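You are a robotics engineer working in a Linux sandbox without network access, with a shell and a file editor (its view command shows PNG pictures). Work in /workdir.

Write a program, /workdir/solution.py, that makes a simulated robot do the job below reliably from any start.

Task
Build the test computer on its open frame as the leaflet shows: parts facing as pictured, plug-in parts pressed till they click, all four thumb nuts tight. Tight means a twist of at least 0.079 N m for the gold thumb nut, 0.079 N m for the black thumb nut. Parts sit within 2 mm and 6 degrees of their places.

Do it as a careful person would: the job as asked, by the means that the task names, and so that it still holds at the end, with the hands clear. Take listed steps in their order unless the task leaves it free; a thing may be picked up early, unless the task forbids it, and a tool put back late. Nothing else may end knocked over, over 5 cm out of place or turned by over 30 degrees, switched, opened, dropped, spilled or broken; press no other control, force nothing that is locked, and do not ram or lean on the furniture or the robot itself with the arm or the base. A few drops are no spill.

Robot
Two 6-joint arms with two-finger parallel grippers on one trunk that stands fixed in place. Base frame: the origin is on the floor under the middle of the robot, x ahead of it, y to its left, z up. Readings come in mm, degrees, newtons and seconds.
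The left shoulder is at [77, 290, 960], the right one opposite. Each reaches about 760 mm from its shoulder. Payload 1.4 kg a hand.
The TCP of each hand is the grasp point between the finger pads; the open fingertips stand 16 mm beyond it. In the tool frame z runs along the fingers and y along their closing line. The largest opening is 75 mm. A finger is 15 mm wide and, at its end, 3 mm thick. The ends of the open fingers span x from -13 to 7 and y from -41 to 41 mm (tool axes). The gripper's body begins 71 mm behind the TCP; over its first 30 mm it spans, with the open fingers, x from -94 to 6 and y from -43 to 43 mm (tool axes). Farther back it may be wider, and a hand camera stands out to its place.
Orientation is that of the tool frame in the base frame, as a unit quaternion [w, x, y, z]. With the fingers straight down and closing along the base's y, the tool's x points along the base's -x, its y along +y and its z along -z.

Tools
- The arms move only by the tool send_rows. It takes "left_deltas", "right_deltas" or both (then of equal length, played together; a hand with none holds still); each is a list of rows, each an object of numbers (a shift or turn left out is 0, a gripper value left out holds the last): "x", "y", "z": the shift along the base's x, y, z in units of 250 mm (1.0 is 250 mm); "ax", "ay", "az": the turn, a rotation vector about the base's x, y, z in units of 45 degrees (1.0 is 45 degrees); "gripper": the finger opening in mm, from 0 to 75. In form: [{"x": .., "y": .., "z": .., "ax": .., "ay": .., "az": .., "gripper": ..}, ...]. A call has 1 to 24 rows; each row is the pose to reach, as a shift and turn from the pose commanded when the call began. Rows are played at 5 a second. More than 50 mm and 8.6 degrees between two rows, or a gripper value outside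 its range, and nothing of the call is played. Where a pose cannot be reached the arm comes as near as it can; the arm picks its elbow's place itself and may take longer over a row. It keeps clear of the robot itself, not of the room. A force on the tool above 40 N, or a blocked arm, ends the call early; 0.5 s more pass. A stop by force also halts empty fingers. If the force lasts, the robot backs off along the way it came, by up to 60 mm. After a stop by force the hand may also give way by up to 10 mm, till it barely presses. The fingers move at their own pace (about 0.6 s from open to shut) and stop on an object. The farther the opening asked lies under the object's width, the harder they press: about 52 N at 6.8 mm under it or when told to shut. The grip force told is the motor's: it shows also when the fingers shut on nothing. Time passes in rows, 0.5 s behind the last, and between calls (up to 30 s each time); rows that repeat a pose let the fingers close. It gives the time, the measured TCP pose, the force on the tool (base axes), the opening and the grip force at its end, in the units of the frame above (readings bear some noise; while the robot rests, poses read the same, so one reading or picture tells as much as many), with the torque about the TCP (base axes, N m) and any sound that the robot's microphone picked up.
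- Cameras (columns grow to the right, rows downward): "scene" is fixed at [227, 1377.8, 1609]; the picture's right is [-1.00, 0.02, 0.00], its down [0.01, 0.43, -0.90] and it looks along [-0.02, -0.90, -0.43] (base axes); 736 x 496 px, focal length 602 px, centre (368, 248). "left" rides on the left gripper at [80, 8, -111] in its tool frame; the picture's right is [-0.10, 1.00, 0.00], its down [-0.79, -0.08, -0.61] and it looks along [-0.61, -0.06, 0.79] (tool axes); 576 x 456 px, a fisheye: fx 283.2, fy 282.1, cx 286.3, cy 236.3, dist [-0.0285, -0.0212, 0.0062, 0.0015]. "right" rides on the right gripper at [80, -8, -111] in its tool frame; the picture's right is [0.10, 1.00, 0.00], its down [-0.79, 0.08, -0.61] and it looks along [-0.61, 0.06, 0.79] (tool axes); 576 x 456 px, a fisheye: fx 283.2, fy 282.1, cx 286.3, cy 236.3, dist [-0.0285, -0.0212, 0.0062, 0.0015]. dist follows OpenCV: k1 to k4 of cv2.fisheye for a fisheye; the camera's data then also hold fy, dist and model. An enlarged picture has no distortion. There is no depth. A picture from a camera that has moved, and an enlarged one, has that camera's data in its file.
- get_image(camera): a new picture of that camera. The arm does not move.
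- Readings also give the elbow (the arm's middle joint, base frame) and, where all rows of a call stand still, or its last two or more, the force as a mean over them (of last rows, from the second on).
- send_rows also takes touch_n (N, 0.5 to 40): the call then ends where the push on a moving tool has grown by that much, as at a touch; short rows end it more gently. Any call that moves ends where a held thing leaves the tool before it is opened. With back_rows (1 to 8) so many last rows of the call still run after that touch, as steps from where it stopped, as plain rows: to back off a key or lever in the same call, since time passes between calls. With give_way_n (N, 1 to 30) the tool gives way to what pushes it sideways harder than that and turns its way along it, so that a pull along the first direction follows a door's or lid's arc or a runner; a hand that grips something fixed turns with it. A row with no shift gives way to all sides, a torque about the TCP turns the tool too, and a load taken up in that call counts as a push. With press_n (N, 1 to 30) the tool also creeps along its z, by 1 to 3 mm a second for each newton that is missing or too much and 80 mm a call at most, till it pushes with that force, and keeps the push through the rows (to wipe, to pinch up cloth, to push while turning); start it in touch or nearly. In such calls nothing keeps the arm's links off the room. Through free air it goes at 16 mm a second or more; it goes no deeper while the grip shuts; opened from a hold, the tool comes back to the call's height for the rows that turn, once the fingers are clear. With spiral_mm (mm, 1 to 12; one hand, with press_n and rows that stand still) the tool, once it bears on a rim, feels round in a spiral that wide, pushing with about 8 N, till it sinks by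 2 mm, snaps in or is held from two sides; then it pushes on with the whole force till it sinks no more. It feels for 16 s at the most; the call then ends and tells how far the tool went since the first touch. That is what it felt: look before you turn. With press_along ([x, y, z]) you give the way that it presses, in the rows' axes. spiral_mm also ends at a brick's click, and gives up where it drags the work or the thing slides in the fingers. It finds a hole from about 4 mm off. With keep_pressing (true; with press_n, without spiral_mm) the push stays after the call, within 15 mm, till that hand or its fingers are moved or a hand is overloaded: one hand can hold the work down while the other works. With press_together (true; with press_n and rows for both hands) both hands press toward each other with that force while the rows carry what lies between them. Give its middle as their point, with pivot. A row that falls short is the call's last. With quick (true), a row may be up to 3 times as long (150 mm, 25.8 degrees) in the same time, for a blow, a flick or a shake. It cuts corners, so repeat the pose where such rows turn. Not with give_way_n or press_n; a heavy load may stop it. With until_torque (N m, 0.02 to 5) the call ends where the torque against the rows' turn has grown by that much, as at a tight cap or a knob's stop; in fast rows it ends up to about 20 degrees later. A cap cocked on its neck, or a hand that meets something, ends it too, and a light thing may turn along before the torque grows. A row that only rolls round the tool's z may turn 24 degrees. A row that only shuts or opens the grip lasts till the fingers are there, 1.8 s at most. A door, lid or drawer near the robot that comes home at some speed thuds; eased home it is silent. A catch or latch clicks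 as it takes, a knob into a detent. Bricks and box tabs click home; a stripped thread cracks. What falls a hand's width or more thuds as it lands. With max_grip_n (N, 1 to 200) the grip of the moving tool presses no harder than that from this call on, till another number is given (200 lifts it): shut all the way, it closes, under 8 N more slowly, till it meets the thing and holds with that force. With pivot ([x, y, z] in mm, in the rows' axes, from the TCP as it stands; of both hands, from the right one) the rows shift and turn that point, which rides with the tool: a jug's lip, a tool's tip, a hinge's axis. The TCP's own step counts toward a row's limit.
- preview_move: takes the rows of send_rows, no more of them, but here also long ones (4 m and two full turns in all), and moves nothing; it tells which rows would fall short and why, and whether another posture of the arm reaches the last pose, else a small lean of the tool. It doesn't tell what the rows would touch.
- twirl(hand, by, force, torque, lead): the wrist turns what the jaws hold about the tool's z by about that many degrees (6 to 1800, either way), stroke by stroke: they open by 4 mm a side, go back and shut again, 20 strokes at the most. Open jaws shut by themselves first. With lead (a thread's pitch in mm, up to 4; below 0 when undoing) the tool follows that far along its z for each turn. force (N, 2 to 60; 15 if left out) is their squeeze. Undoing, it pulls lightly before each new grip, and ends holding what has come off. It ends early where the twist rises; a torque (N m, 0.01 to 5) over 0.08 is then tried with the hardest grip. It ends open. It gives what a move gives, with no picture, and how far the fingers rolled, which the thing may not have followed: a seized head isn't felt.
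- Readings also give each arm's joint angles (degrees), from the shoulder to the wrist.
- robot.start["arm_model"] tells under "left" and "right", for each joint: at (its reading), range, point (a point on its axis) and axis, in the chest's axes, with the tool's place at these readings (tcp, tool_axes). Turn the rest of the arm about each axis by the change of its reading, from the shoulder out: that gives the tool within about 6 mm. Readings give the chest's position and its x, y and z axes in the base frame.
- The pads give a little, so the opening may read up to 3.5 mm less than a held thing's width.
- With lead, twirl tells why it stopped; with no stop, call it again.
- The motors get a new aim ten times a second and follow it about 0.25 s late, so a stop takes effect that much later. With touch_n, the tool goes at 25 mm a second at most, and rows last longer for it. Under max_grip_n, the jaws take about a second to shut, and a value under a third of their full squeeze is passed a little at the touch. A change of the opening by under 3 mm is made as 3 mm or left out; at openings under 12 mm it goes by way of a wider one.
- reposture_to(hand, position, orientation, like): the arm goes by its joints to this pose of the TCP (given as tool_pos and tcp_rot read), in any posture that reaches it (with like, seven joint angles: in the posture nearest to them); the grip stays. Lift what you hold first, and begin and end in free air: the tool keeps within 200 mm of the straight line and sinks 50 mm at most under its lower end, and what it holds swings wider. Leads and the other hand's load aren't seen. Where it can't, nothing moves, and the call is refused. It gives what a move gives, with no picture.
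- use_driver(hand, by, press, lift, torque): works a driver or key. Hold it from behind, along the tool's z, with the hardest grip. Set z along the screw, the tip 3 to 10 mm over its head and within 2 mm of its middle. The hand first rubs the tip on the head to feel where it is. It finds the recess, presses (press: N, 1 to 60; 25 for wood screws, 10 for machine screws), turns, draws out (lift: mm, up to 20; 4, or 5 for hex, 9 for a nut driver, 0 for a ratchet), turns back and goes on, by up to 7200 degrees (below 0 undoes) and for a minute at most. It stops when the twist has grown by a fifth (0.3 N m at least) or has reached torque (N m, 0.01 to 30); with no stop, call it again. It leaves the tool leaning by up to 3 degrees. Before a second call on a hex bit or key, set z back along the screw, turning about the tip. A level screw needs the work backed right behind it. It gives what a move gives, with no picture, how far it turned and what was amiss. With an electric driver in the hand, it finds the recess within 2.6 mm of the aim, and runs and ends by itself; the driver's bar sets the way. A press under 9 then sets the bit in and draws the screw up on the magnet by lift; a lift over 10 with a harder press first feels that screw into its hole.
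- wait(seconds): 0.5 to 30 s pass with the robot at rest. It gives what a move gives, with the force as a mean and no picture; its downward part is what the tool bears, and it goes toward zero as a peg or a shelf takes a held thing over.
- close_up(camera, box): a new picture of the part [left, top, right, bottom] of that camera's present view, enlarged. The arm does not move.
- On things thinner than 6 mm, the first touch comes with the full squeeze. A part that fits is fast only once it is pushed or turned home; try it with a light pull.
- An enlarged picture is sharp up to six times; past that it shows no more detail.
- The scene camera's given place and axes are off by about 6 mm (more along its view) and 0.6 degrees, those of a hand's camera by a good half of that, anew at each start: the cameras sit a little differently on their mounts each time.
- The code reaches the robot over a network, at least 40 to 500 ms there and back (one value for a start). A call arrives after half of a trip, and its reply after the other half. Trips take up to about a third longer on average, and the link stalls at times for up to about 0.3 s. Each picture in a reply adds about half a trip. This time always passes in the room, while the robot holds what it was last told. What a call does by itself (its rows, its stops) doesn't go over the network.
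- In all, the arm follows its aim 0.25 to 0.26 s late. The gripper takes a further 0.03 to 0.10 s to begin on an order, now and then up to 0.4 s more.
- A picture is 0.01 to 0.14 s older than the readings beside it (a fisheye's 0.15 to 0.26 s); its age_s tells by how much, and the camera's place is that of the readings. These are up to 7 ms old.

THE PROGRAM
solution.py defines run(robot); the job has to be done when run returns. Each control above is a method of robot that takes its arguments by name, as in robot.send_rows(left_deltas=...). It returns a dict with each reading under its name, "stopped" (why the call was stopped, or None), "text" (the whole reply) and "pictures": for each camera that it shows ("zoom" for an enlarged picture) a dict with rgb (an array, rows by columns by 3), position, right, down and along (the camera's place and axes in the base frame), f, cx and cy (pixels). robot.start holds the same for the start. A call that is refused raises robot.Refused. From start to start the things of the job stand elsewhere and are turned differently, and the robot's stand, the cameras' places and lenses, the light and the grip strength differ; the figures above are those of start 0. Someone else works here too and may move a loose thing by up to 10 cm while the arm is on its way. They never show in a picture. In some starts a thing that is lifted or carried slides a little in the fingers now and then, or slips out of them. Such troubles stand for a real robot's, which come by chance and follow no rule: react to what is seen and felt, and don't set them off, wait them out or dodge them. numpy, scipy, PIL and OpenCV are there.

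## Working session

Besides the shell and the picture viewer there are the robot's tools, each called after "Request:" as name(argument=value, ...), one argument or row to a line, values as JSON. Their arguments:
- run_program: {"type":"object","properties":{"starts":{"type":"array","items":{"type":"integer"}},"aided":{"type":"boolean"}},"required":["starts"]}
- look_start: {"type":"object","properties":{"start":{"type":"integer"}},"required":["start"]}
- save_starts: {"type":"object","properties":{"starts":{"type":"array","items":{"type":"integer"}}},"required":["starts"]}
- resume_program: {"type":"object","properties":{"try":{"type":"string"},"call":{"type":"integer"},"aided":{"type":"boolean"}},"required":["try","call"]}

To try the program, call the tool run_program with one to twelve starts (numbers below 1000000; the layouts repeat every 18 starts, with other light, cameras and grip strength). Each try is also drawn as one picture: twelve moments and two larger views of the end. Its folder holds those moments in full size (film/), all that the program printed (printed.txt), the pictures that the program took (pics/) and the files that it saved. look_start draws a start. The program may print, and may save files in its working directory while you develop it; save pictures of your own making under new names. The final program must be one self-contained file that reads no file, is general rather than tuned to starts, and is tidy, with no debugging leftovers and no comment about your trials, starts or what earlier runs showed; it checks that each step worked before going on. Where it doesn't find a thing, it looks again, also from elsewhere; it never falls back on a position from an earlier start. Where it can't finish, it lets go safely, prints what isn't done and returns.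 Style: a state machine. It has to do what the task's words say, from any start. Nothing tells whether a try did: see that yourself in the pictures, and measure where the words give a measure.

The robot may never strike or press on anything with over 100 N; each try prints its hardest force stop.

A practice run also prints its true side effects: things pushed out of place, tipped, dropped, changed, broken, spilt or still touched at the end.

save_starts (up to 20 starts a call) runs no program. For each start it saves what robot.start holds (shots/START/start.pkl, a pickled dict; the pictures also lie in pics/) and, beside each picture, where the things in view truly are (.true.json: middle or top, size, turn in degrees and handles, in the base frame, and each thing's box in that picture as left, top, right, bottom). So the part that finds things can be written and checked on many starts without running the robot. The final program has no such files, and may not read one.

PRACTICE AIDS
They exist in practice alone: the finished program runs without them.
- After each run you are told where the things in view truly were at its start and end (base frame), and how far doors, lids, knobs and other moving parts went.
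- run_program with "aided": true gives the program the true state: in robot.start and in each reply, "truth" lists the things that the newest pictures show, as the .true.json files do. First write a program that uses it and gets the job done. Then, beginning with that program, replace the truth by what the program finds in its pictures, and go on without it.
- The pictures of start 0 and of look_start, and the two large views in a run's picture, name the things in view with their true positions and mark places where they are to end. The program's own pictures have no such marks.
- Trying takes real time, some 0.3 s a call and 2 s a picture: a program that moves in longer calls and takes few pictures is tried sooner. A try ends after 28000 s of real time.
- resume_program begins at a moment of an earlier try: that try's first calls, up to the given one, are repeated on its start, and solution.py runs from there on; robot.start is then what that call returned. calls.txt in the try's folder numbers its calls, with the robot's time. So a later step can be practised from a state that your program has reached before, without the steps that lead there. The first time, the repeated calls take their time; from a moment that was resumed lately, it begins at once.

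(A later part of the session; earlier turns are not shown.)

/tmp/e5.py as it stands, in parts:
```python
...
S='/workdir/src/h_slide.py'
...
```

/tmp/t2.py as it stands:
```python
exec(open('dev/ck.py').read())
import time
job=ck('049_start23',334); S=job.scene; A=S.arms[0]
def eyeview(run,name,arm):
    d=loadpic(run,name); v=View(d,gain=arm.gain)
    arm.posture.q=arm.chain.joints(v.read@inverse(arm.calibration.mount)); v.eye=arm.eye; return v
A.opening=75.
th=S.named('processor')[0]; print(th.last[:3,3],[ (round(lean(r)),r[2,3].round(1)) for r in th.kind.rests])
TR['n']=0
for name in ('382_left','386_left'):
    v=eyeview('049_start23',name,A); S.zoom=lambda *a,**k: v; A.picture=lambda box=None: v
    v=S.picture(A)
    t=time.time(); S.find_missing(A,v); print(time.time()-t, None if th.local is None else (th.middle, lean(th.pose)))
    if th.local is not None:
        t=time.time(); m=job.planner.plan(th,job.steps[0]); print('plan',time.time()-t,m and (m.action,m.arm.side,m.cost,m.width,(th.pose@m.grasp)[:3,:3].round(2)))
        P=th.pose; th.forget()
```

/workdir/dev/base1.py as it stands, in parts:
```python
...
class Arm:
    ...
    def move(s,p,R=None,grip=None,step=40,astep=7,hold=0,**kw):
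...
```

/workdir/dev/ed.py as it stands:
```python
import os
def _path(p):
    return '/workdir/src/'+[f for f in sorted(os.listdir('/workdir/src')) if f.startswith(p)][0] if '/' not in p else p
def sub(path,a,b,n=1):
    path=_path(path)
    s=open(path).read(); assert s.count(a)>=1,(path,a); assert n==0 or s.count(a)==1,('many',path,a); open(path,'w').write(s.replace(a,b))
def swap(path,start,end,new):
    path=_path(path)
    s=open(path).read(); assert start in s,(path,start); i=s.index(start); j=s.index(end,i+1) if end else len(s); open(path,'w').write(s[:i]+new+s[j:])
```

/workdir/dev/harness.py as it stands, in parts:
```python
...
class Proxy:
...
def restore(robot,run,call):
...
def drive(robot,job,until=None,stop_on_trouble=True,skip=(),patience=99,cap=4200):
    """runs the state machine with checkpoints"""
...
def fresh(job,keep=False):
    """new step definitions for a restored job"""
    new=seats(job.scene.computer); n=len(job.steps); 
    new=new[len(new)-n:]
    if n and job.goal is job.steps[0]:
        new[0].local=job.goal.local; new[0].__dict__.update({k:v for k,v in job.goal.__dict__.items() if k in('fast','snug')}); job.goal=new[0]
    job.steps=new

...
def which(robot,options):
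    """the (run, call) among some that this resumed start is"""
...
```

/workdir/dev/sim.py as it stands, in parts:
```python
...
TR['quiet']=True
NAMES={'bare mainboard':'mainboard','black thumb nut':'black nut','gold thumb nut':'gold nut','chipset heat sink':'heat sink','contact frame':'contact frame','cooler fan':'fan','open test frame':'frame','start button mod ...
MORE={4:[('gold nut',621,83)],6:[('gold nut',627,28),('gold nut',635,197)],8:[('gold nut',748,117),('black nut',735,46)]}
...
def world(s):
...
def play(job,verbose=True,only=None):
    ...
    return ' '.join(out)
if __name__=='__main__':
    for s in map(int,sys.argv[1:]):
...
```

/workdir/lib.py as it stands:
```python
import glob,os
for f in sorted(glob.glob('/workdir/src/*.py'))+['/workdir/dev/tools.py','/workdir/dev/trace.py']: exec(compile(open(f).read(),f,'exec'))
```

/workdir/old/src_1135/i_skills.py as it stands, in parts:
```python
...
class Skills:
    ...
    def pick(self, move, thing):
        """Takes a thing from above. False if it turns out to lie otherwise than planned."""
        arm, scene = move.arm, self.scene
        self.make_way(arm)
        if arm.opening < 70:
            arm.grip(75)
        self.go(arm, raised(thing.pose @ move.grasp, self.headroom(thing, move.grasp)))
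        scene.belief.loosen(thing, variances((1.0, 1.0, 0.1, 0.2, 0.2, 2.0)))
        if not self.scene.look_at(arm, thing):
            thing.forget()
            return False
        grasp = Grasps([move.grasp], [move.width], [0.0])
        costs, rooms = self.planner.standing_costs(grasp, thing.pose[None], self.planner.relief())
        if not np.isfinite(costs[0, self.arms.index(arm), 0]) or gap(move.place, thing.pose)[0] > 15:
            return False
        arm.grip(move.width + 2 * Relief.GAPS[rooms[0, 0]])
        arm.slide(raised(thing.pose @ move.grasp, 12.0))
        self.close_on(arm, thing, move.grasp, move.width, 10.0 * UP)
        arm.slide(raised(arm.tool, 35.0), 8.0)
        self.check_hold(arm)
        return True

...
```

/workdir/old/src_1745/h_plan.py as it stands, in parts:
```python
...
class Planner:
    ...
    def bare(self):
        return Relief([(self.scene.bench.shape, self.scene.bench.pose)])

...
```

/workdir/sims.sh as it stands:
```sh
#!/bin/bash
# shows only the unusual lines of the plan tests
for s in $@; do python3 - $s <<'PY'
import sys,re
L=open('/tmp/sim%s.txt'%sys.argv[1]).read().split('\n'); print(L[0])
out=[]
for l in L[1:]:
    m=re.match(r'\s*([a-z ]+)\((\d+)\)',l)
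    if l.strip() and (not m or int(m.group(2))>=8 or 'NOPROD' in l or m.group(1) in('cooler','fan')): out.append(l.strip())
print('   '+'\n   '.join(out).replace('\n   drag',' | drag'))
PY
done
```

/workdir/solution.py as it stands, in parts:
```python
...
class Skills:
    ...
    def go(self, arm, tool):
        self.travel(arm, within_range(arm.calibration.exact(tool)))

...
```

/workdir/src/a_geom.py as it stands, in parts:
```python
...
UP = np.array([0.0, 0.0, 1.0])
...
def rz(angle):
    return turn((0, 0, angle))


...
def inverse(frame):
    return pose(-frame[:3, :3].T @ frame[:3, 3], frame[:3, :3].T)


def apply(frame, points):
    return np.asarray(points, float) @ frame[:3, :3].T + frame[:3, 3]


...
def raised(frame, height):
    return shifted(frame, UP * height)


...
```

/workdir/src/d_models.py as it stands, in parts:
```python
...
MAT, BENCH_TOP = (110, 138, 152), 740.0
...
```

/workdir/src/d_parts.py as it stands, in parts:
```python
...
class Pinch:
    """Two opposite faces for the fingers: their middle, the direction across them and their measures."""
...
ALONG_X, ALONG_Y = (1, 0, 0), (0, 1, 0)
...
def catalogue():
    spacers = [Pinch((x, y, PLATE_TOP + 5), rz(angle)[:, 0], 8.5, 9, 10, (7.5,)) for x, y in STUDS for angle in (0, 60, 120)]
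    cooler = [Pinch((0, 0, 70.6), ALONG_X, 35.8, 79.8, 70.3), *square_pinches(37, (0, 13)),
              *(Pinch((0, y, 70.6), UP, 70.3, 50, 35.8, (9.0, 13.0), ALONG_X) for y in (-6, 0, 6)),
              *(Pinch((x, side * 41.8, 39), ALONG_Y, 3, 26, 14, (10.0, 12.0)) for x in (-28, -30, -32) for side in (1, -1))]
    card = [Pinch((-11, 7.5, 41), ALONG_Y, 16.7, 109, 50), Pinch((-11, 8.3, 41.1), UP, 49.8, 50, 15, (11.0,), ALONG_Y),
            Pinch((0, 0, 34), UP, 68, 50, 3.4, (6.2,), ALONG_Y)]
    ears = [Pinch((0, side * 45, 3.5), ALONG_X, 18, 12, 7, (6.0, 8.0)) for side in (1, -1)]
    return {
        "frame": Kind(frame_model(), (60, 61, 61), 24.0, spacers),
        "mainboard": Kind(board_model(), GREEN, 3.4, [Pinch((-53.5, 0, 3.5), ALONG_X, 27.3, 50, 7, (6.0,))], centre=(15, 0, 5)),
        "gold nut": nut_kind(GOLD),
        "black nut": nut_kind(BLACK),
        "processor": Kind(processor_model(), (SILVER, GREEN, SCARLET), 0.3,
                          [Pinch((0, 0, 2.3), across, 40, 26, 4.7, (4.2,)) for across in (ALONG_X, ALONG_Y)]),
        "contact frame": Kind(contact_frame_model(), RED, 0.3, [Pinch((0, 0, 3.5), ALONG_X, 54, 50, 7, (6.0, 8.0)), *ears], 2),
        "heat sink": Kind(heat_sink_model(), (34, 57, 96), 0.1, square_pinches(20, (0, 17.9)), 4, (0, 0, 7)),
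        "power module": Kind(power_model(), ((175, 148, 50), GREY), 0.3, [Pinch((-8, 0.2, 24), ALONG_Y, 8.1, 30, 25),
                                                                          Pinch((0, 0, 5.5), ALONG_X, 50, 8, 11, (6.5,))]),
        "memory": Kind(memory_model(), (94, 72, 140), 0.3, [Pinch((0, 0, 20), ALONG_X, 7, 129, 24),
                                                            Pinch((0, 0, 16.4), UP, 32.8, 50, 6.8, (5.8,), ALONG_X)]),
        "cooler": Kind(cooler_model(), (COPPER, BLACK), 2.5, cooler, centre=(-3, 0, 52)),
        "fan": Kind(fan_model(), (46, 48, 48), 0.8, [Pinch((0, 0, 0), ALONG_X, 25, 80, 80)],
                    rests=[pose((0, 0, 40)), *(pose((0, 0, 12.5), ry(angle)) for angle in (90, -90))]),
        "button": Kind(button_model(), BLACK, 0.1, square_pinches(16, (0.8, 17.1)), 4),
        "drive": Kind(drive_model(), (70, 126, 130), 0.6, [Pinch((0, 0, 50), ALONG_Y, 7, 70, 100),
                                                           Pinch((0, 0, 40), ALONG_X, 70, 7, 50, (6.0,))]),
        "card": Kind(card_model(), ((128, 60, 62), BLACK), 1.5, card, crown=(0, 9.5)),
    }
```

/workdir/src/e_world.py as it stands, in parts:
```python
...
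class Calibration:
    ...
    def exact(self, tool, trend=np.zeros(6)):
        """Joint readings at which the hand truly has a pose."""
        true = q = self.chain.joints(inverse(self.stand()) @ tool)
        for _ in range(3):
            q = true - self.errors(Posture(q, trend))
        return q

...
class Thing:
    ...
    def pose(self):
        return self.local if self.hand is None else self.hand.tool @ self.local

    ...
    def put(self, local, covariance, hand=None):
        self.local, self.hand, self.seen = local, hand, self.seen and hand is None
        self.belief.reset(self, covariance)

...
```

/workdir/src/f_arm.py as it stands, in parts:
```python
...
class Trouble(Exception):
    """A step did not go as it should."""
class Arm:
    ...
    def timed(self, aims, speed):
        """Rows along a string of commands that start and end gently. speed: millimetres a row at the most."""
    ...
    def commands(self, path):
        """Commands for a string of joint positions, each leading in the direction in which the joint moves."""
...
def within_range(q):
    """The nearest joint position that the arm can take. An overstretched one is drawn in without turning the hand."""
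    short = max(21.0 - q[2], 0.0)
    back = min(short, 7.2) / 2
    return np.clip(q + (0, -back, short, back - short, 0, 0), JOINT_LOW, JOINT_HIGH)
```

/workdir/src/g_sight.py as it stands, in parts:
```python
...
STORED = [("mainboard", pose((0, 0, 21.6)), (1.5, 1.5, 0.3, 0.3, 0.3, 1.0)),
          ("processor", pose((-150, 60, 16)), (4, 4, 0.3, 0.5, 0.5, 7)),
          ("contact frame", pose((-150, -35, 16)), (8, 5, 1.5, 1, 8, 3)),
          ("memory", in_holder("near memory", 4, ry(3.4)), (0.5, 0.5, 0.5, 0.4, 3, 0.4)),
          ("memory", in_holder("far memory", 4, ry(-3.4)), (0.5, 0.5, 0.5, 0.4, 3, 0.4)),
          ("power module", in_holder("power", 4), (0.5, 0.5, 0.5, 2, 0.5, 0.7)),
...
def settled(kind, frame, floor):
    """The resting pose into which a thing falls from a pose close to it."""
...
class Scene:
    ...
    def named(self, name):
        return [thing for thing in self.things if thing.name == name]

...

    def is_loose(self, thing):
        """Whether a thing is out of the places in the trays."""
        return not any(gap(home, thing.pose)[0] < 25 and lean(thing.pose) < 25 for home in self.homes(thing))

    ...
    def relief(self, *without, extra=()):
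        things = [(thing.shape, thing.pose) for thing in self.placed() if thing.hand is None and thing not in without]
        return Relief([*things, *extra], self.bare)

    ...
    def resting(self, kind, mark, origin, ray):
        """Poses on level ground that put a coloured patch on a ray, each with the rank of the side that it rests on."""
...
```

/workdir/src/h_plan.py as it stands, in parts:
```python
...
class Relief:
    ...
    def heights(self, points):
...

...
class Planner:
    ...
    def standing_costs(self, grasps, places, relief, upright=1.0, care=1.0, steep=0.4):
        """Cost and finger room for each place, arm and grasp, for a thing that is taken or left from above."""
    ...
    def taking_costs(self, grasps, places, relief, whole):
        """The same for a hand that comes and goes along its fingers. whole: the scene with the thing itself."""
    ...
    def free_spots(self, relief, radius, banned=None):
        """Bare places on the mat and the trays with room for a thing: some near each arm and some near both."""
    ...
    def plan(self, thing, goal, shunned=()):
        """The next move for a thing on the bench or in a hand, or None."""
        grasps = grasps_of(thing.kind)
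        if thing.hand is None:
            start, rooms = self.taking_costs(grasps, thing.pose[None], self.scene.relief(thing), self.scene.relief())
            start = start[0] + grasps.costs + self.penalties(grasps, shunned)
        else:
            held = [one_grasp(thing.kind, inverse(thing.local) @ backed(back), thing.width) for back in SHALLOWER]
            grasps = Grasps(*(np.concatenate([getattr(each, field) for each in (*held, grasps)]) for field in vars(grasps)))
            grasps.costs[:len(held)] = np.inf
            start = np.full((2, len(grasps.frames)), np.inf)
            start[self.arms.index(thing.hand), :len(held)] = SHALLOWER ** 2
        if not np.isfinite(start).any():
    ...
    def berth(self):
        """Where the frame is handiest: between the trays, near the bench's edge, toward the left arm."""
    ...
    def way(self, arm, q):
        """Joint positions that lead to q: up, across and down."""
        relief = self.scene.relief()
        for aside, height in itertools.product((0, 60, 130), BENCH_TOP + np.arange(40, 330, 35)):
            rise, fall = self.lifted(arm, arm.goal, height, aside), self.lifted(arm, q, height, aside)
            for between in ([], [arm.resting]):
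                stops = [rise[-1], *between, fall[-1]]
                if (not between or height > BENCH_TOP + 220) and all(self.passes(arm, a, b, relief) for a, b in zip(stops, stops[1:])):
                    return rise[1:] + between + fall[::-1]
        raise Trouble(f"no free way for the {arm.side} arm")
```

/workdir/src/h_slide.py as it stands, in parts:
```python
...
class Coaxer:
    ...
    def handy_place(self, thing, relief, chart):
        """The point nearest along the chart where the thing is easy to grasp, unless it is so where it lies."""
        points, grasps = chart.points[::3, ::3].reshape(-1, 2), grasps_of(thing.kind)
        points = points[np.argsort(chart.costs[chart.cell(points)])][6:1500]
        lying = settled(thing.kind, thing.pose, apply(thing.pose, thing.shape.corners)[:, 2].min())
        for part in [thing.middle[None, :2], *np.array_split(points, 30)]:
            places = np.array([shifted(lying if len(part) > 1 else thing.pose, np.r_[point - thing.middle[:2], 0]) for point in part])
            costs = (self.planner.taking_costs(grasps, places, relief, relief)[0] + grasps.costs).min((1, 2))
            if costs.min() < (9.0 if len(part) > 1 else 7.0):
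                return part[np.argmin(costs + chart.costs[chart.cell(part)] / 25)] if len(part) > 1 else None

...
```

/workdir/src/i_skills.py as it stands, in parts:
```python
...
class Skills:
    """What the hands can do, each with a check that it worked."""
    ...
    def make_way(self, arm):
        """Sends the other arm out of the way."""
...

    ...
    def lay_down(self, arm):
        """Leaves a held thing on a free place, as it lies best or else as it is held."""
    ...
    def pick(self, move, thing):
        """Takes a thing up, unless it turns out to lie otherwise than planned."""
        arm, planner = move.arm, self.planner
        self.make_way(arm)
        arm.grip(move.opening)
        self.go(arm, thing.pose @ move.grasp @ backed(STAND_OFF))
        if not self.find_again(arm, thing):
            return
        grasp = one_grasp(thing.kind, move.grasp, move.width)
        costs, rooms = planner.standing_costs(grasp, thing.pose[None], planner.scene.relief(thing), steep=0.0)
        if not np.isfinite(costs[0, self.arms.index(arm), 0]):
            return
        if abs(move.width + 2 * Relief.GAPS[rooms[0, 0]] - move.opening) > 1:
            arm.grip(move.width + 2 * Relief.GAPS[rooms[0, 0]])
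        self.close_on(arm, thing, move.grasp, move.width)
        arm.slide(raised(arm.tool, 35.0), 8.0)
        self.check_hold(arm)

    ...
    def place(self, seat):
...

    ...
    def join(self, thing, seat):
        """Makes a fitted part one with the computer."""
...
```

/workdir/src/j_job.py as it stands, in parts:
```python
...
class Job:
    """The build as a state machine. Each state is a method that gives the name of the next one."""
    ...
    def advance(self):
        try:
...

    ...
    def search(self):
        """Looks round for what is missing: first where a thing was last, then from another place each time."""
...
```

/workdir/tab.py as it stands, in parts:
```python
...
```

```bash
cd /workdir && cat > dev/rests.py <<'E'
"""every kind in every rest at a handy place: ideal execution. rests.py layout [names]"""
import sys
src=open('/workdir/dev/sim.py').read().split("if __name__")[0]; exec(src)
s=int(sys.argv[1]); names=[a.replace('_',' ') for a in sys.argv[2:]]
job=world(s); S=job.scene
S.computer.put(job.planner.berth(),np.zeros((6,6))); job.pulls=0
B=S.bench.pose[:3,3]
for th in S.things:
    if th is not S.computer and th.name not in('mainboard',) and not any(n==th.name for n,_,_ in STORED[:8]): th.put(pose((B[0]+60+25*S.things.index(th)%7,B[1]+135,740))@th.kind.rests[0],np.zeros((6,6)))
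steps=list(job.steps); done=set()
rng=np.random.default_rng(s)
for seat in steps:
    th=S.named(seat.name)[0]
    if seat.name not in done and (not names or seat.name in names) and seat.name!='mainboard':
        done.add(seat.name)
        for rest in th.kind.rests:
            spots=job.planner.free_spots(S.relief(th),0.8*th.shape.radius); spot=spots[rng.integers(len(spots))]
            keep=(S.computer.shape,S.computer.kind,list(S.things),seat.local.copy())
            th.put(pose(spot,rz(rng.uniform(0,360)))@rest,np.zeros((6,6))); job.steps=[seat]; job.state='choose'; job.coaxings=0
            others=[o for o in S.named(seat.name) if o is not th]
            for o in others: S.things.remove(o)
            t=time.time(); txt=play(job)
            print(seat.name,'up',rest[2,:3].round(1),'at',spot[:2].round(),'%.0fs'%(time.time()-t),txt.replace('\n  ',' | ').replace(seat.name,'')[:330],flush=True)
            S.computer.shape,S.computer.kind,S.things,seat.local=keep
            for a in S.arms: a.load=None; a.goal=a.resting.copy(); a.posture.q=a.resting.copy()
    th.hand=None; th.put(S.computer.pose@seat.local,np.zeros((6,6))); job.skills.join(th,seat)
E
export OMP_NUM_THREADS=1; (python3 dev/rests.py 10 gold_nut processor contact_frame heat_sink power_module > /tmp/r1.txt 2>&1 &) ; timeout 500 python3 dev/rests.py 10 memory button drive card cooler > /tmp/r2.txt 2>&1; cat /tmp/r1.txt /tmp/r2.txt
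```

```text
gold nut up [0. 0. 1.] at [430. 390.] 2s  | (3): pick w14 l0/100 SEAT l0/118 gap7 stroke240 tilt0
gold nut up [-1.   0.2  0. ] at [ 440. -310.] 9s  | (21): pick w14 r-15/85 down@370,0 l21 r55/107  | (3): pick w14 l0/86 SEAT l0/118 gap7 stroke240 tilt0
gold nut up [ 0.  0. -1.] at [430.  10.] 12s  | (40): pick w14 l45/99 down@303,5 l90 l-45/96  | (21): pick w14 l30/102 down@310,10 l21 l-40/104  | (3): pick w14 l0/100 SEAT l0/118 gap7 stroke240 tilt0
processor up [0. 0. 1.] at [410. 450.] 1s  | drag  [-5. 75.] o0 l0/101  | (7): pick w40 l15/96 SEAT l15/96 gap5
processor up [ 0.  0. -1.] at [490. 400.] 1s  | !!! coax : the  cannot be got hold of
contact frame up [0. 0. 1.] at [600. 140.] 2s  | drag  [-10.  40.] o0 l-15/60  | (14): pick w18 l-15/35 SEAT l-15/103 gap7
contact frame up [-1.  0.  0.] at [600.  70.] 21s  | shove  at [  2. -48.  23.] by [-37.  65.] turn -48 l30/67 c26  | shove  at [  4. -43.  22.] by [15. 86.] turn -52 l15/73 c25  | shove  at [ 2. 67.  8.] by [-6. 35.] turn 2 l30/81 c25  | shove  at [ -3.  48. -15.] by [-36.   0.] turn -20 l30/66 c25  | shove  at [ 4. 67.  6.] by [15. 87.] turn 9 l15/70 c24  | shove  at [ 4. 69.
contact frame up [ 0.  0. -1.] at [ 680. -100.] 4s  | drag  [-20. -60.] o0 r30/53  | drag  [-15. -35.] o0 r30/57  | (28): pick w54 r30/50 over r-65/80 -> w18 l74/147 SEAT l-15/103 gap7
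heat sink up [0. 0. 1.] at [ 500. -320.] 2s  | (16): pick w20 r0/82 down@320,10 l0 r0/84  | (3): pick w20 l0/91 SEAT l0/104 gap7 44N prod l0/104o0=44N
heat sink up [0. 1. 0.] at [430. 390.] 2s  | (19): pick w20 l45/145 down@420,330 l21 l-24/99  | (3): pick w20 l0/108 SEAT l0/104 gap7 44N prod l0/104o0=44N
heat sink up [ 0.  0. -1.] at [ 380. -320.] 3s  | (38): pick w20 r-30/74 down@315,5 l90 r60/150  | (20): pick w20 l30/100 down@320,10 l21 l-39/82  | (3): pick w20 l0/100 SEAT l0/104 gap7 44N prod l0/104o0=44N
power module up [0. 0. 1.] at [600. 100.] 2s  | shove  at [38.  4. 31.] by [11. 61.] turn 33 l30/66 c7  | (6): pick w8 l30/61 SEAT l30/116 gap7 19N prod l0/80o17=38N
power module up [ 0. -1.  0.] at [430. 390.] 2s  | (28): pick w50 l2/99 over l41/92 -> w8 r-58/138 SEAT r15/36 gap7 23N prod l0/80o17=38N
power module up [0. 1. 0.] at [420. 330.] 2s  | (20): pick w50 l15/120 over l47/98 -> w8 r66/108 SEAT r30/66 gap7 19N prod l0/80o17=38N
memory up [1. 0. 0.] at [ 690. -190.] 10s  | drag  [-60.  25.] o0 r-30/50  | (23): pick w33 r30/52 over r-36/107 -> w7 l-64/99 SEAT l0/99 gap7 43N prod l0/98o46=56N
memory up [-1.  0.  0.] at [ 690. -110.] 13s  | drag  [   0. -125.] o0 r30/38  | (54): pick w33 r45/61 over r68/120 -> w7 l60/93 over l46/83 -> w7 r48/100 SEAT r30/70 gap5 15N prod l0/98o46=56N
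memory up [ 0.  0. -1.] at [ 630. -320.] 8s  | drag  [-75.   5.] o0 r15/55  | (17): pick w7 r30/55 over r-61/93 -> w7 l77/126 SEAT l-15/97 gap7 43N prod l0/98o46=56N
cooler up [0. 0. 1.] at [ 700. -270.] 14s  | (19): pick w36 r60/65 over r48/106 -> w36 l-31/97 SEAT l0/79 gap7 39N prod l0/76o0=39N
cooler up [0.6 0.  0.8] at [ 700. -120.] 12s  | (24): pick w36 r48/45 over r51/114 -> w36 l-30/81 SEAT l-30/99 gap7 21N prod l0/76o0=39N
cooler up [-0.2  0.8  0.5] at [720. 480.] 16s  | (40): pick w36 l62/31 over l62/102 -> w3 r73/126 SEAT r45/75 gap3 11N prod l0/76o0=39N
cooler up [-0.2 -0.8  0.5] at [ 710. -180.] 11s  | (22): pick w36 r47/42 over r66/130 -> w36 l51/112 SEAT l0/79 gap7 39N prod l0/76o0=39N
cooler up [-0.1  1.   0. ] at [ 760. -130.] 16s  | shove  at [-33.  10.  16.] by [-71.  26.] turn -36 r55/51 c23  | (20): pick w37 r45/58 over r55/111 -> w36 l-65/91 SEAT l15/88 gap7 36N prod l0/76o0=39N
cooler up [-0.1 -1.   0. ] at [720. 480.] 20s  | (29): pick w37 l45/60 over l59/130 -> w36 r-49/108 SEAT r45/66 gap7 13N prod l0/76o0=39N
cooler up [-1.  0. -0.] at [ 710. -180.] 16s  | shove  at [-46.  48.  60.] by [-58.  48.] turn 41 r64/60 c21  | (21): pick w37 r45/64 over r75/149 -> w36 l77/131 SEAT l-15/74 gap7 37N prod l0/76o0=39N
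cooler up [ 0.9  0.  -0.5] at [ 700. -270.] 12s  | (37): pick w70 r32/31 over r-60/134 -> w36 l59/108 SEAT l15/75 gap7 40N prod l0/76o0=39N
cooler up [ 0.  0. -1.] at [ 760. -130.] 14s  | (23): pick w37 r75/61 over r-23/67 -> w36 l67/118 SEAT l-15/96 gap7 25N prod l0/76o0=39N
button up [0. 0. 1.] at [420. 330.] 1s  | (3): pick w16 l0/101 SEAT l0/87 gap7 44N prod l0/89o0=43N
button up [ 0. -1.  0.] at [ 380. -320.] 2s  | (26): pick w16 r30/145 down@380,-320 l21 r-39/145  | (4): pick w16 r0/113 SEAT r0/55 gap7 32N prod l0/89o0=43N
button up [ 0.  0. -1.] at [ 430. -190.] 3s  | (41): pick w16 r-30/96 down@359,10 l90 r60/126  | (22): pick w16 l-15/52 down@370,10 l21 l54/127  | (4): pick w16 l0/78 SEAT l0/87 gap7 44N prod l0/89o0=43N
drive up [0. 1. 0.] at [650. 430.] 35s  | drag  [-15.  60.] o0 l30/69  | drag  [-25.  40.] o0 l30/68 [choose 10s]  | (56): pick w70 l45/40 [choose 9s] over l-33/82 -> w7 r49/102 [choose 11s] down@370,-370 l90 r-30/111  | (9): pick w7 r-60/97 SEAT r30/76 gap7 16N prod l10/63o0=28N
drive up [ 0. -1.  0.] at [ 510. -320.] 25s [choose 11s]  | (18): pick w70 r15/84 [choose 13s] over r-51/77 -> w7 l44/109 SEAT l15/82 gap7 24N prod l10/63o0=28N
drive up [1. 0. 0.] at [600.  70.] 40s [choose 13s]  | (52): pick w7 l60/70 [choose 14s] over l-74/150 -> w70 r-64/97 [choose 12s] SEAT r60/95 gap3 14N prod l10/63o0=28N
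drive up [-1.  0.  0.] at [650. 430.] 22s  | shove  at [-30. -19.  97.] by [-37. -31.] turn 30 l45/56 c10 [choose 8s]  | (28): pick w7 l45/78 [choose 8s] down@405,-355 l90 l45/48  | (10): pick w7 r-60/156 SEAT r30/76 gap7 16N prod l10/63o0=28N
card up [0. 1. 0.] at [ 710. -180.] 8s  | drag  [-50.   0.] o0 r30/54  | (25): pick w50 r45/34 over r72/76 -> w17 l-73/128 SEAT l15/119 gap7 21N prod l0/94o50=40N
card up [ 0. -1.  0.] at [ 700. -190.] 10s  | drag  [-50. -90.] o0 r30/58  | drag  [-60. -30.] o0 r-15/57  | drag  [-35.  -5.] o0 r15/72  | (19): pick w68 r-15/52 over r56/100 -> w17 l47/113 SEAT l15/119 gap7 21N prod l0/94o50=40N
card up [-1.  0.  0.] at [ 700. -280.] 8s  | (21): pick w17 r60/54 over r76/130 -> w17 l-78/130 SEAT l15/108 gap7 27N prod l0/94o50=40N
card up [ 0.1 -0.2 -1. ] at [ 700. -190.] 8s  | (22): pick w17 r56/47 over r-72/107 -> w17 l51/86 SEAT l0/86 gap7 47N prod l0/94o50=40N
```

```bash
cd /workdir && cat > /tmp/e4.py <<'E'
exec(open('dev/ed.py').read())
DP='/workdir/src/d_parts.py'; HP='/workdir/src/h_plan.py'
sub(DP,'''0.3,
                          [Pinch((0, 0, 2.3), across, 40, 26, 4.7, (4.2,)) for across in (ALONG_X, ALONG_Y)]),''','0.3, processor),')
sub(DP,'''    ears = [Pinch((0, side * 45, 3.5), ALONG_X, 18, 12, 7, (6.0, 8.0)) for side in (1, -1)]
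''','''    processor = [*(Pinch((0, 0, 2.3), across, 40, 26, 4.7, (4.0,)) for across in (ALONG_X, ALONG_Y)),
                 Pinch((0, 0, 2.35), UP, 4.7, 37, 37, (11.0,), ALONG_X)]
    contact_frame = [Pinch((0, 0, 3.5), ALONG_X, 54, 50, 7, (6.0, 8.0)),
                     *(Pinch((0, side * 45, 3.5), ALONG_X, 18, 12, 7, (6.0, 8.0)) for side in (1, -1)),
                     *(Pinch((side * 23, 0, 3.5), UP, 7, 50, 8, (9.0,), ALONG_X) for side in (1, -1))]
''')
sub(DP,'[Pinch((0, 0, 3.5), ALONG_X, 54, 50, 7, (6.0, 8.0)), *ears], 2)','contact_frame, 2)')
sub('g','''    def is_loose(self''','''    def grounded(self, thing):
        """A thing's pose, raised out of the mat or tray if it has been measured a little too low."""
        floor = min(self.bare.heights(thing.middle), BENCH_TOP + 4.0)
        return raised(thing.pose, max(floor - apply(thing.pose, thing.shape.corners)[:, 2].min(), 0.0))

    def is_loose(self''')
sub(HP,'self.taking_costs(grasps, thing.pose[None], self.scene.relief(thing), self.scene.relief())','self.taking_costs(grasps, self.scene.grounded(thing)[None], self.scene.relief(thing), self.scene.relief())')
sub('i','planner.standing_costs(grasp, thing.pose[None], planner.scene.relief(thing), steep=0.0)','self.planner.standing_costs(grasp, scene.grounded(thing)[None], scene.relief(thing), steep=0.0)')
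sub('i','arm, planner = move.arm, self.planner\n','arm, scene = move.arm, self.scene\n')
sub('/workdir/src/h_slide.py','lying = settled(thing.kind, thing.pose, apply(thing.pose, thing.shape.corners)[:, 2].min())','here = self.scene.grounded(thing)\n        lying = settled(thing.kind, here, apply(here, thing.shape.corners)[:, 2].min())')
sub('/workdir/src/h_slide.py','lying if len(part) > 1 else thing.pose','lying if len(part) > 1 else here')
E
python3 /tmp/e4.py; grep -n "planner.scene" src/*.py | cut -c1-150; export OMP_NUM_THREADS=1; (python3 /tmp/t2.py > /tmp/r1.txt 2>&1 &) ; timeout 500 python3 dev/rests.py 10 processor contact_frame > /tmp/r2.txt 2>&1; cat /tmp/r1.txt /tmp/r2.txt
```

```text
src/h_slide.py:71:        self.planner, self.scene, self.arms = planner, planner.scene, planner.arms
src/i_skills.py:25:        relief = planner.scene.relief(thing, extra=[(thing.shape, released[0])])
src/i_skills.py:42:        relief = planner.scene.relief(thing)
[480.14 374.5  853.24] [(0, np.float64(0.0)), (180, np.float64(4.7))]
001 iden processor     ok  q0.74 s0.85 c0.64 n84 su2.5 tw[ 1.5  2.2 -2.1 -8.4 15.4  7.2] @[442.6 428.4 753.7]
1.3259336948394775 (array([443.1 , 427.44, 751.86]), 157.70335108052672)
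plan 0.4832489490509033 ('pick', 'left', np.float64(54.90499933420036), np.float64(40.0), array([[ 0.42, -0.89,  0.19],
       [-0.83, -0.46, -0.33],
       [ 0.38, -0.02, -0.93]]))
002 iden processor     ok  q0.81 s0.87 c0.75 n69 su0.8 tw[-0.3 -0.4  0.4 -4.9 -3.   3.1] @[444.6 425.8 753. ]
1.1553843021392822 (array([445.01, 425.08, 750.7 ]), 159.7115691008779)
plan 0.3841211795806885 ('pick', 'left', np.float64(54.85768092714813), np.float64(40.0), array([[ 0.44, -0.89,  0.16],
       [-0.83, -0.46, -0.31],
       [ 0.35,  0.01, -0.94]]))
processor up [0. 0. 1.] at [580.  30.] 3s  | drag  [-55. -25.] o0 l30/55  | drag  [-45.  -5.] o0 l-15/63  | (29): pick w40 l0/54 SEAT l0/78 gap7
processor up [ 0.  0. -1.] at [590. 210.] 2s  | (39): pick w40 l15/42 over l-39/93 -> w5 r-64/126 over r74/146 -> w40 l-31/95 SEAT l0/88 gap5
contact frame up [0. 0. 1.] at [600.  70.] 1s  | (15): pick w18 l-30/42 SEAT l-30/102 gap7
contact frame up [-1.  0.  0.] at [ 440. -320.] 4s  | (18): pick w7 r0/91 over r43/95 -> w18 l54/115 SEAT l0/94 gap7
contact frame up [ 0.  0. -1.] at [590.  40.] 5s  | (28): pick w54 r45/69 over r-53/75 -> w18 l67/106 SEAT l-15/103 gap7
```

```bash
cd /workdir && python3 - <<'E'
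import re,collections
for run in ('049_start24',):
    L=[l.split() for l in open(f'runs/{run}/calls.txt')]
    tot=collections.Counter(); n=collections.Counter(); last=0
    for l in L:
        t=float(l[1]); tot[l[3]]+=t-last; n[l[3]]+=1; last=t
    print({k:(n[k],round(v)) for k,v in tot.items()})
    C=re.findall(r'== checkpoint (\d+) (\w+) (.*?) t=(\d+) real=(\d+)',open(f'runs/{run}/printed.txt').read())
    agg=collections.defaultdict(lambda:[0,0,0,0])
    for a,b in zip(C,C[1:]):
        k=a[1]; g=agg[k]; g[0]+=1; g[1]+=int(b[0])-int(a[0]); g[2]+=int(b[3])-int(a[3]); g[3]+=int(b[4])-int(a[4])
    for k,g in agg.items(): print(k,g)
    print([(a[1],a[2],int(b[3])-int(a[3]),int(b[4])-int(a[4])) for a,b in zip(C,C[1:]) if a[1] in('deliver','tighten','pick')])
E
```

```text
{'send_rows': (718, 2166), 'get_image': (24, 8), 'close_up': (185, 78), 'reposture_to': (7, 6)}
survey [1, 77, 86, 165]
arrange [4, 0, 0, 3]
pick [21, 226, 575, 713]
deliver [18, 288, 697, 1751]
put_down [4, 32, 85, 132]
draw [1, 15, 34, 36]
check [17, 39, 26, 84]
tighten [8, 135, 458, 849]
recover [10, 15, 32, 44]
press [4, 53, 129, 240]
hand_over [1, 14, 35, 63]
coax [3, 0, 0, 4]
drag [2, 23, 59, 75]
tip_up [1, 11, 25, 36]
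[('pick', 'black nut', 21, 24), ('deliver', 'black nut', 0, 0), ('pick', 'mainboard', 21, 20), ('deliver', 'mainboard', 43, 64), ('pick', 'gold nut', 20, 20), ('deliver', 'gold nut', 85, 148), ('tighten', 'gold nut', 94, 144), ('pick', 'gold nut', 9, 11), ('pick', 'gold nut', 37, 37), ('deliver', 'gold nut', 34, 68), ('tighten', 'gold nut', 89, 165), ('tighten', 'gold nut', 27, 29), ('tighten', 'gold nut', 19, 19), ('tighten', 'gold nut', 19, 20), ('tighten', 'gold nut', 18, 21), ('pick', 'processor', 22, 23), ('deliver', 'processor', 23, 48), ('pick', 'contact frame', 19, 21), ('deliver', 'contact frame', 71, 151), ('pick', 'heat sink', 41, 42), ('pick', 'heat sink', 35, 34), ('deliver', 'heat sink', 56, 118), ('pick', 'black nut', 23, 26), ('deliver', 'black nut', 33, 71), ('tighten', 'black nut', 100, 215), ('pick', 'black nut', 18, 20), ('deliver', 'black nut', 29, 88), ('tighten', 'black nut', 92, 236), ('pick', 'power module', 35, 43), ('deliver', 'power module', 53, 193), ('pick', 'memory', 33, 34), ('deliver', 'memory', 47, 126), ('pick', 'memory', 24, 30), ('deliver', 'memory', 44, 133), ('pick', 'cooler', 50, 70), ('deliver', 'cooler', 36, 96), ('pick', 'fan', 27, 41), ('pick', 'fan', 29, 34), ('deliver', 'fan', 43, 153), ('deliver', 'fan', 36, 138), ('deliver', 'fan', 0, 0), ('pick', 'fan', 29, 33), ('deliver', 'fan', 37, 81), ('pick', 'button', 37, 94), ('pick', 'button', 22, 30), ('pick', 'button', 23, 26), ('deliver', 'button', 27, 75)]
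```

```bash
cd /workdir && cat > /tmp/e5.py <<'E'
exec(open('dev/ed.py').read())
sub('/workdir/src/h_plan.py','BENCH_TOP + np.arange(40, 330, 35)','BENCH_TOP + np.r_[40:160:20, 160:330:35]')
E
python3 /tmp/e5.py; cat > dev/go.py <<'E'
OPT={}
import re
def start_number():
    m=re.search(r'start(\d+)',os.getcwd()); print('cwd',os.getcwd()); return int(m.group(1)) if m else -1
DROPS={}; RNG=np.random.default_rng(5); JOB=[None]
_carry=Skills.carry_to
def _carry_to(K,arm,thing,seat):
    if thing.name not in DROPS: return _carry(K,arm,thing,seat)
    if DROPS[thing.name]>0:
        DROPS[thing.name]-=1; K.make_way(arm)
        q=within_range(arm.calibration.exact(K.place(seat)@pose((0,0,seat.rim+16))@inverse(thing.local)))
        rows=arm.timed(arm.commands(K.planner.way(arm,q)),30.); k=RNG.integers(1,max(2,int(.6*len(rows))))
        arm.play(rows[:k]); p=thing.middle
        arm.play(rows[k:k+2]+rows[k+1:k+2],min(75.,arm.opening+14)); arm.goal=arm.posture.q.copy()
        raise Trouble('DROP %s at %s'%(thing.name,p.round()))
    if not OPT.get('only') or thing.name=='mainboard': return _carry(K,arm,thing,seat)
    job=JOB[0]; print('RECOVERED',thing.name); job.steps[:]=[s for s in job.steps if s.name!=thing.name]
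    job.troubles,job.searches,job.coaxings,job.shunned=-1,0,0,[]
    K.lay_down(arm); raise Trouble('next')
Skills.carry_to=_carry_to
ALL={'mainboard':1,'gold nut':2,'processor':2,'contact frame':2,'heat sink':2,'black nut':1,'power module':1,'memory':2,'cooler':1,'fan':1,'button':1,'drive':2,'card':2}
def run(robot):
    OPT.update(OPT.get('per',{}).get(start_number(),{})); DROPS.update(OPT.get('drops',{}))
    if 'at' in OPT:
        robot,job=restore(robot,*(which(robot,OPT['at']) if isinstance(OPT['at'],list) else OPT['at'])); fresh(job)
        if 'state' in OPT: job.state=OPT['state']
        if 'prep' in OPT: OPT['prep'](job)
    else:
        robot=Proxy(robot); job=Job(robot)
    JOB[0]=job
    drive(robot,job,until=OPT.get('until'),stop_on_trouble=OPT.get('stop',False),skip=OPT.get('skip',()),patience=OPT.get('patience',99),cap=OPT.get('cap',5400))
E
grep -n "cwd\|getcwd" runs/0[0-4]*/printed.txt | head -3; cat mk.py; export OMP_NUM_THREADS=1; (python3 dev/sim.py 7 > /tmp/o1 2>&1 &); python3 dev/sim.py 10; sleep 20; cat /tmp/o1; ./sims.sh 7 10 | cut -c1-250
```

```text
#!/usr/bin/env python3
"""mk.py [dev script] -> solution.py (with trace + harness); mk.py final -> clean build"""
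import sys,glob,re
src=''.join(open(f).read() for f in sorted(glob.glob('/workdir/src/*.py')))
if sys.argv[1]=='final':
    out=re.sub(r'(?m)^\s*trace\(.*\)\n','',src)
else:
    out=src+'\n'+open('/workdir/dev/trace.py').read()+open('/workdir/dev/harness.py').read()+open(sys.argv[1]).read()
    for a in sys.argv[2:]: out+='\n'+a
compile(out,'solution.py','exec'); open('/workdir/solution.py','w').write(out)
L7 91s frame@[482. 197.]
   power module(16): pick w8 r45/133 SEAT r45/47 gap7 15N prod l0/72o17=34N
   cooler(17): pick w70 r23/62 over r-40/85 -> w36 l-51/70 SEAT l0/73 gap7 29N prod l10/63o30=34N | drag fan [-29.   4.] o54 r0/73 tip@-119,-654 h90 flip-90 r20/64
   fan(20): pick w25 r60/145 over r48/111 -> w25 l-31/92 SEAT l0/78 gap7 37N prod l0/76o0=37N
   button(27): pick w16 r-15/72 down@420,-300 l21 r54/141
   button(9): pick w16 r30/128 SEAT r30/74 gap7 18N prod l0/87o0=39N [choose 9s]
   drive(14): pick w7 r45/97 [choose 8s] SEAT r45/64 gap7 14N prod l10/57o0=25N
   card(20): pick w17 r60/120 over r36/104 -> w17 l-32/92 SEAT l0/62 gap7 38N prod l0/74o50=33N
L10 71s frame@[431. 156.]
   black nut(11): pick w14 r30/127 SEAT r30/49 gap7 stroke240 tilt0
   cooler(20): pick w37 r17/49 over r80/141 -> w36 l66/100 SEAT l0/92 gap7 28N prod l0/76o0=39N
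   fan(10): pick w25 l15/45 SEAT l15/98 gap7 32N prod l0/87o0=44N
   card(20): pick w17 r60/149 over r36/104 -> w17 l-32/92 SEAT l0/86 gap7 47N prod l0/93o50=39N
```

```bash
cd /workdir && python3 - <<'E'
exec(open('dev/ed.py').read())
G='/workdir/dev/go.py'
sub(G,"    OPT.update(OPT.get('per',{}).get(start_number(),{})); DROPS.update(OPT.get('drops',{}))\n","    start_number()\n")
sub(G,"    JOB[0]=job\n","    JOB[0]=job\n    if 'per' in OPT:\n        job.advance(); OPT.update(OPT['per'](job.scene.bench.pose[:2,3],job.scene.computer))\n    DROPS.update(OPT.get('drops',{}))\n")
E
python3 tab.py 10 | head -8
./mk.py dev/go.py "OPT.update(patience=5,per=lambda b,c: {} if b[1]>422 else dict(drops=ALL,only=True,patience=7))"
```

```text
== 10 scene [ 340.2  978.9 1367.9] 451.6 L [249.0, 108.6, 1021.3] R [310.5, -115.0, 958.9] chest [-0.1, -0.1, 960.0] [1.0, -0.0002, 0.0]
  bare mainboard         [515.0, 395.0, 776.0] [170.0, 170.0, 32.0] -90.0 0 [760.0, 792.0] 
  black thumb nut        [321.0, 263.0, 747.0] [14.0, 14.0, 15.0] -99.0 0 [740.0, 755.0] 
  black thumb nut        [362.0, 23.0, 747.0] [14.0, 14.0, 15.0] 85.0 0 [740.0, 755.0] 
  chipset heat sink      [312.0, 23.0, 749.0] [20.0, 20.0, 18.0] -159.0 0 [740.0, 758.0] 
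  contact frame          [365.0, 360.0, 759.0] [102.0, 54.0, 7.0] -90.0 0 [756.0, 763.0] 
  cooler fan             [507.0, -39.0, 784.0] [80.0, 25.0, 80.0] -54.0 0 [744.0, 824.0] 
  desktop processor      [365.0, 455.0, 758.0] [40.0, 40.0, 5.0] -90.0 0 [756.0, 761.0] 
```

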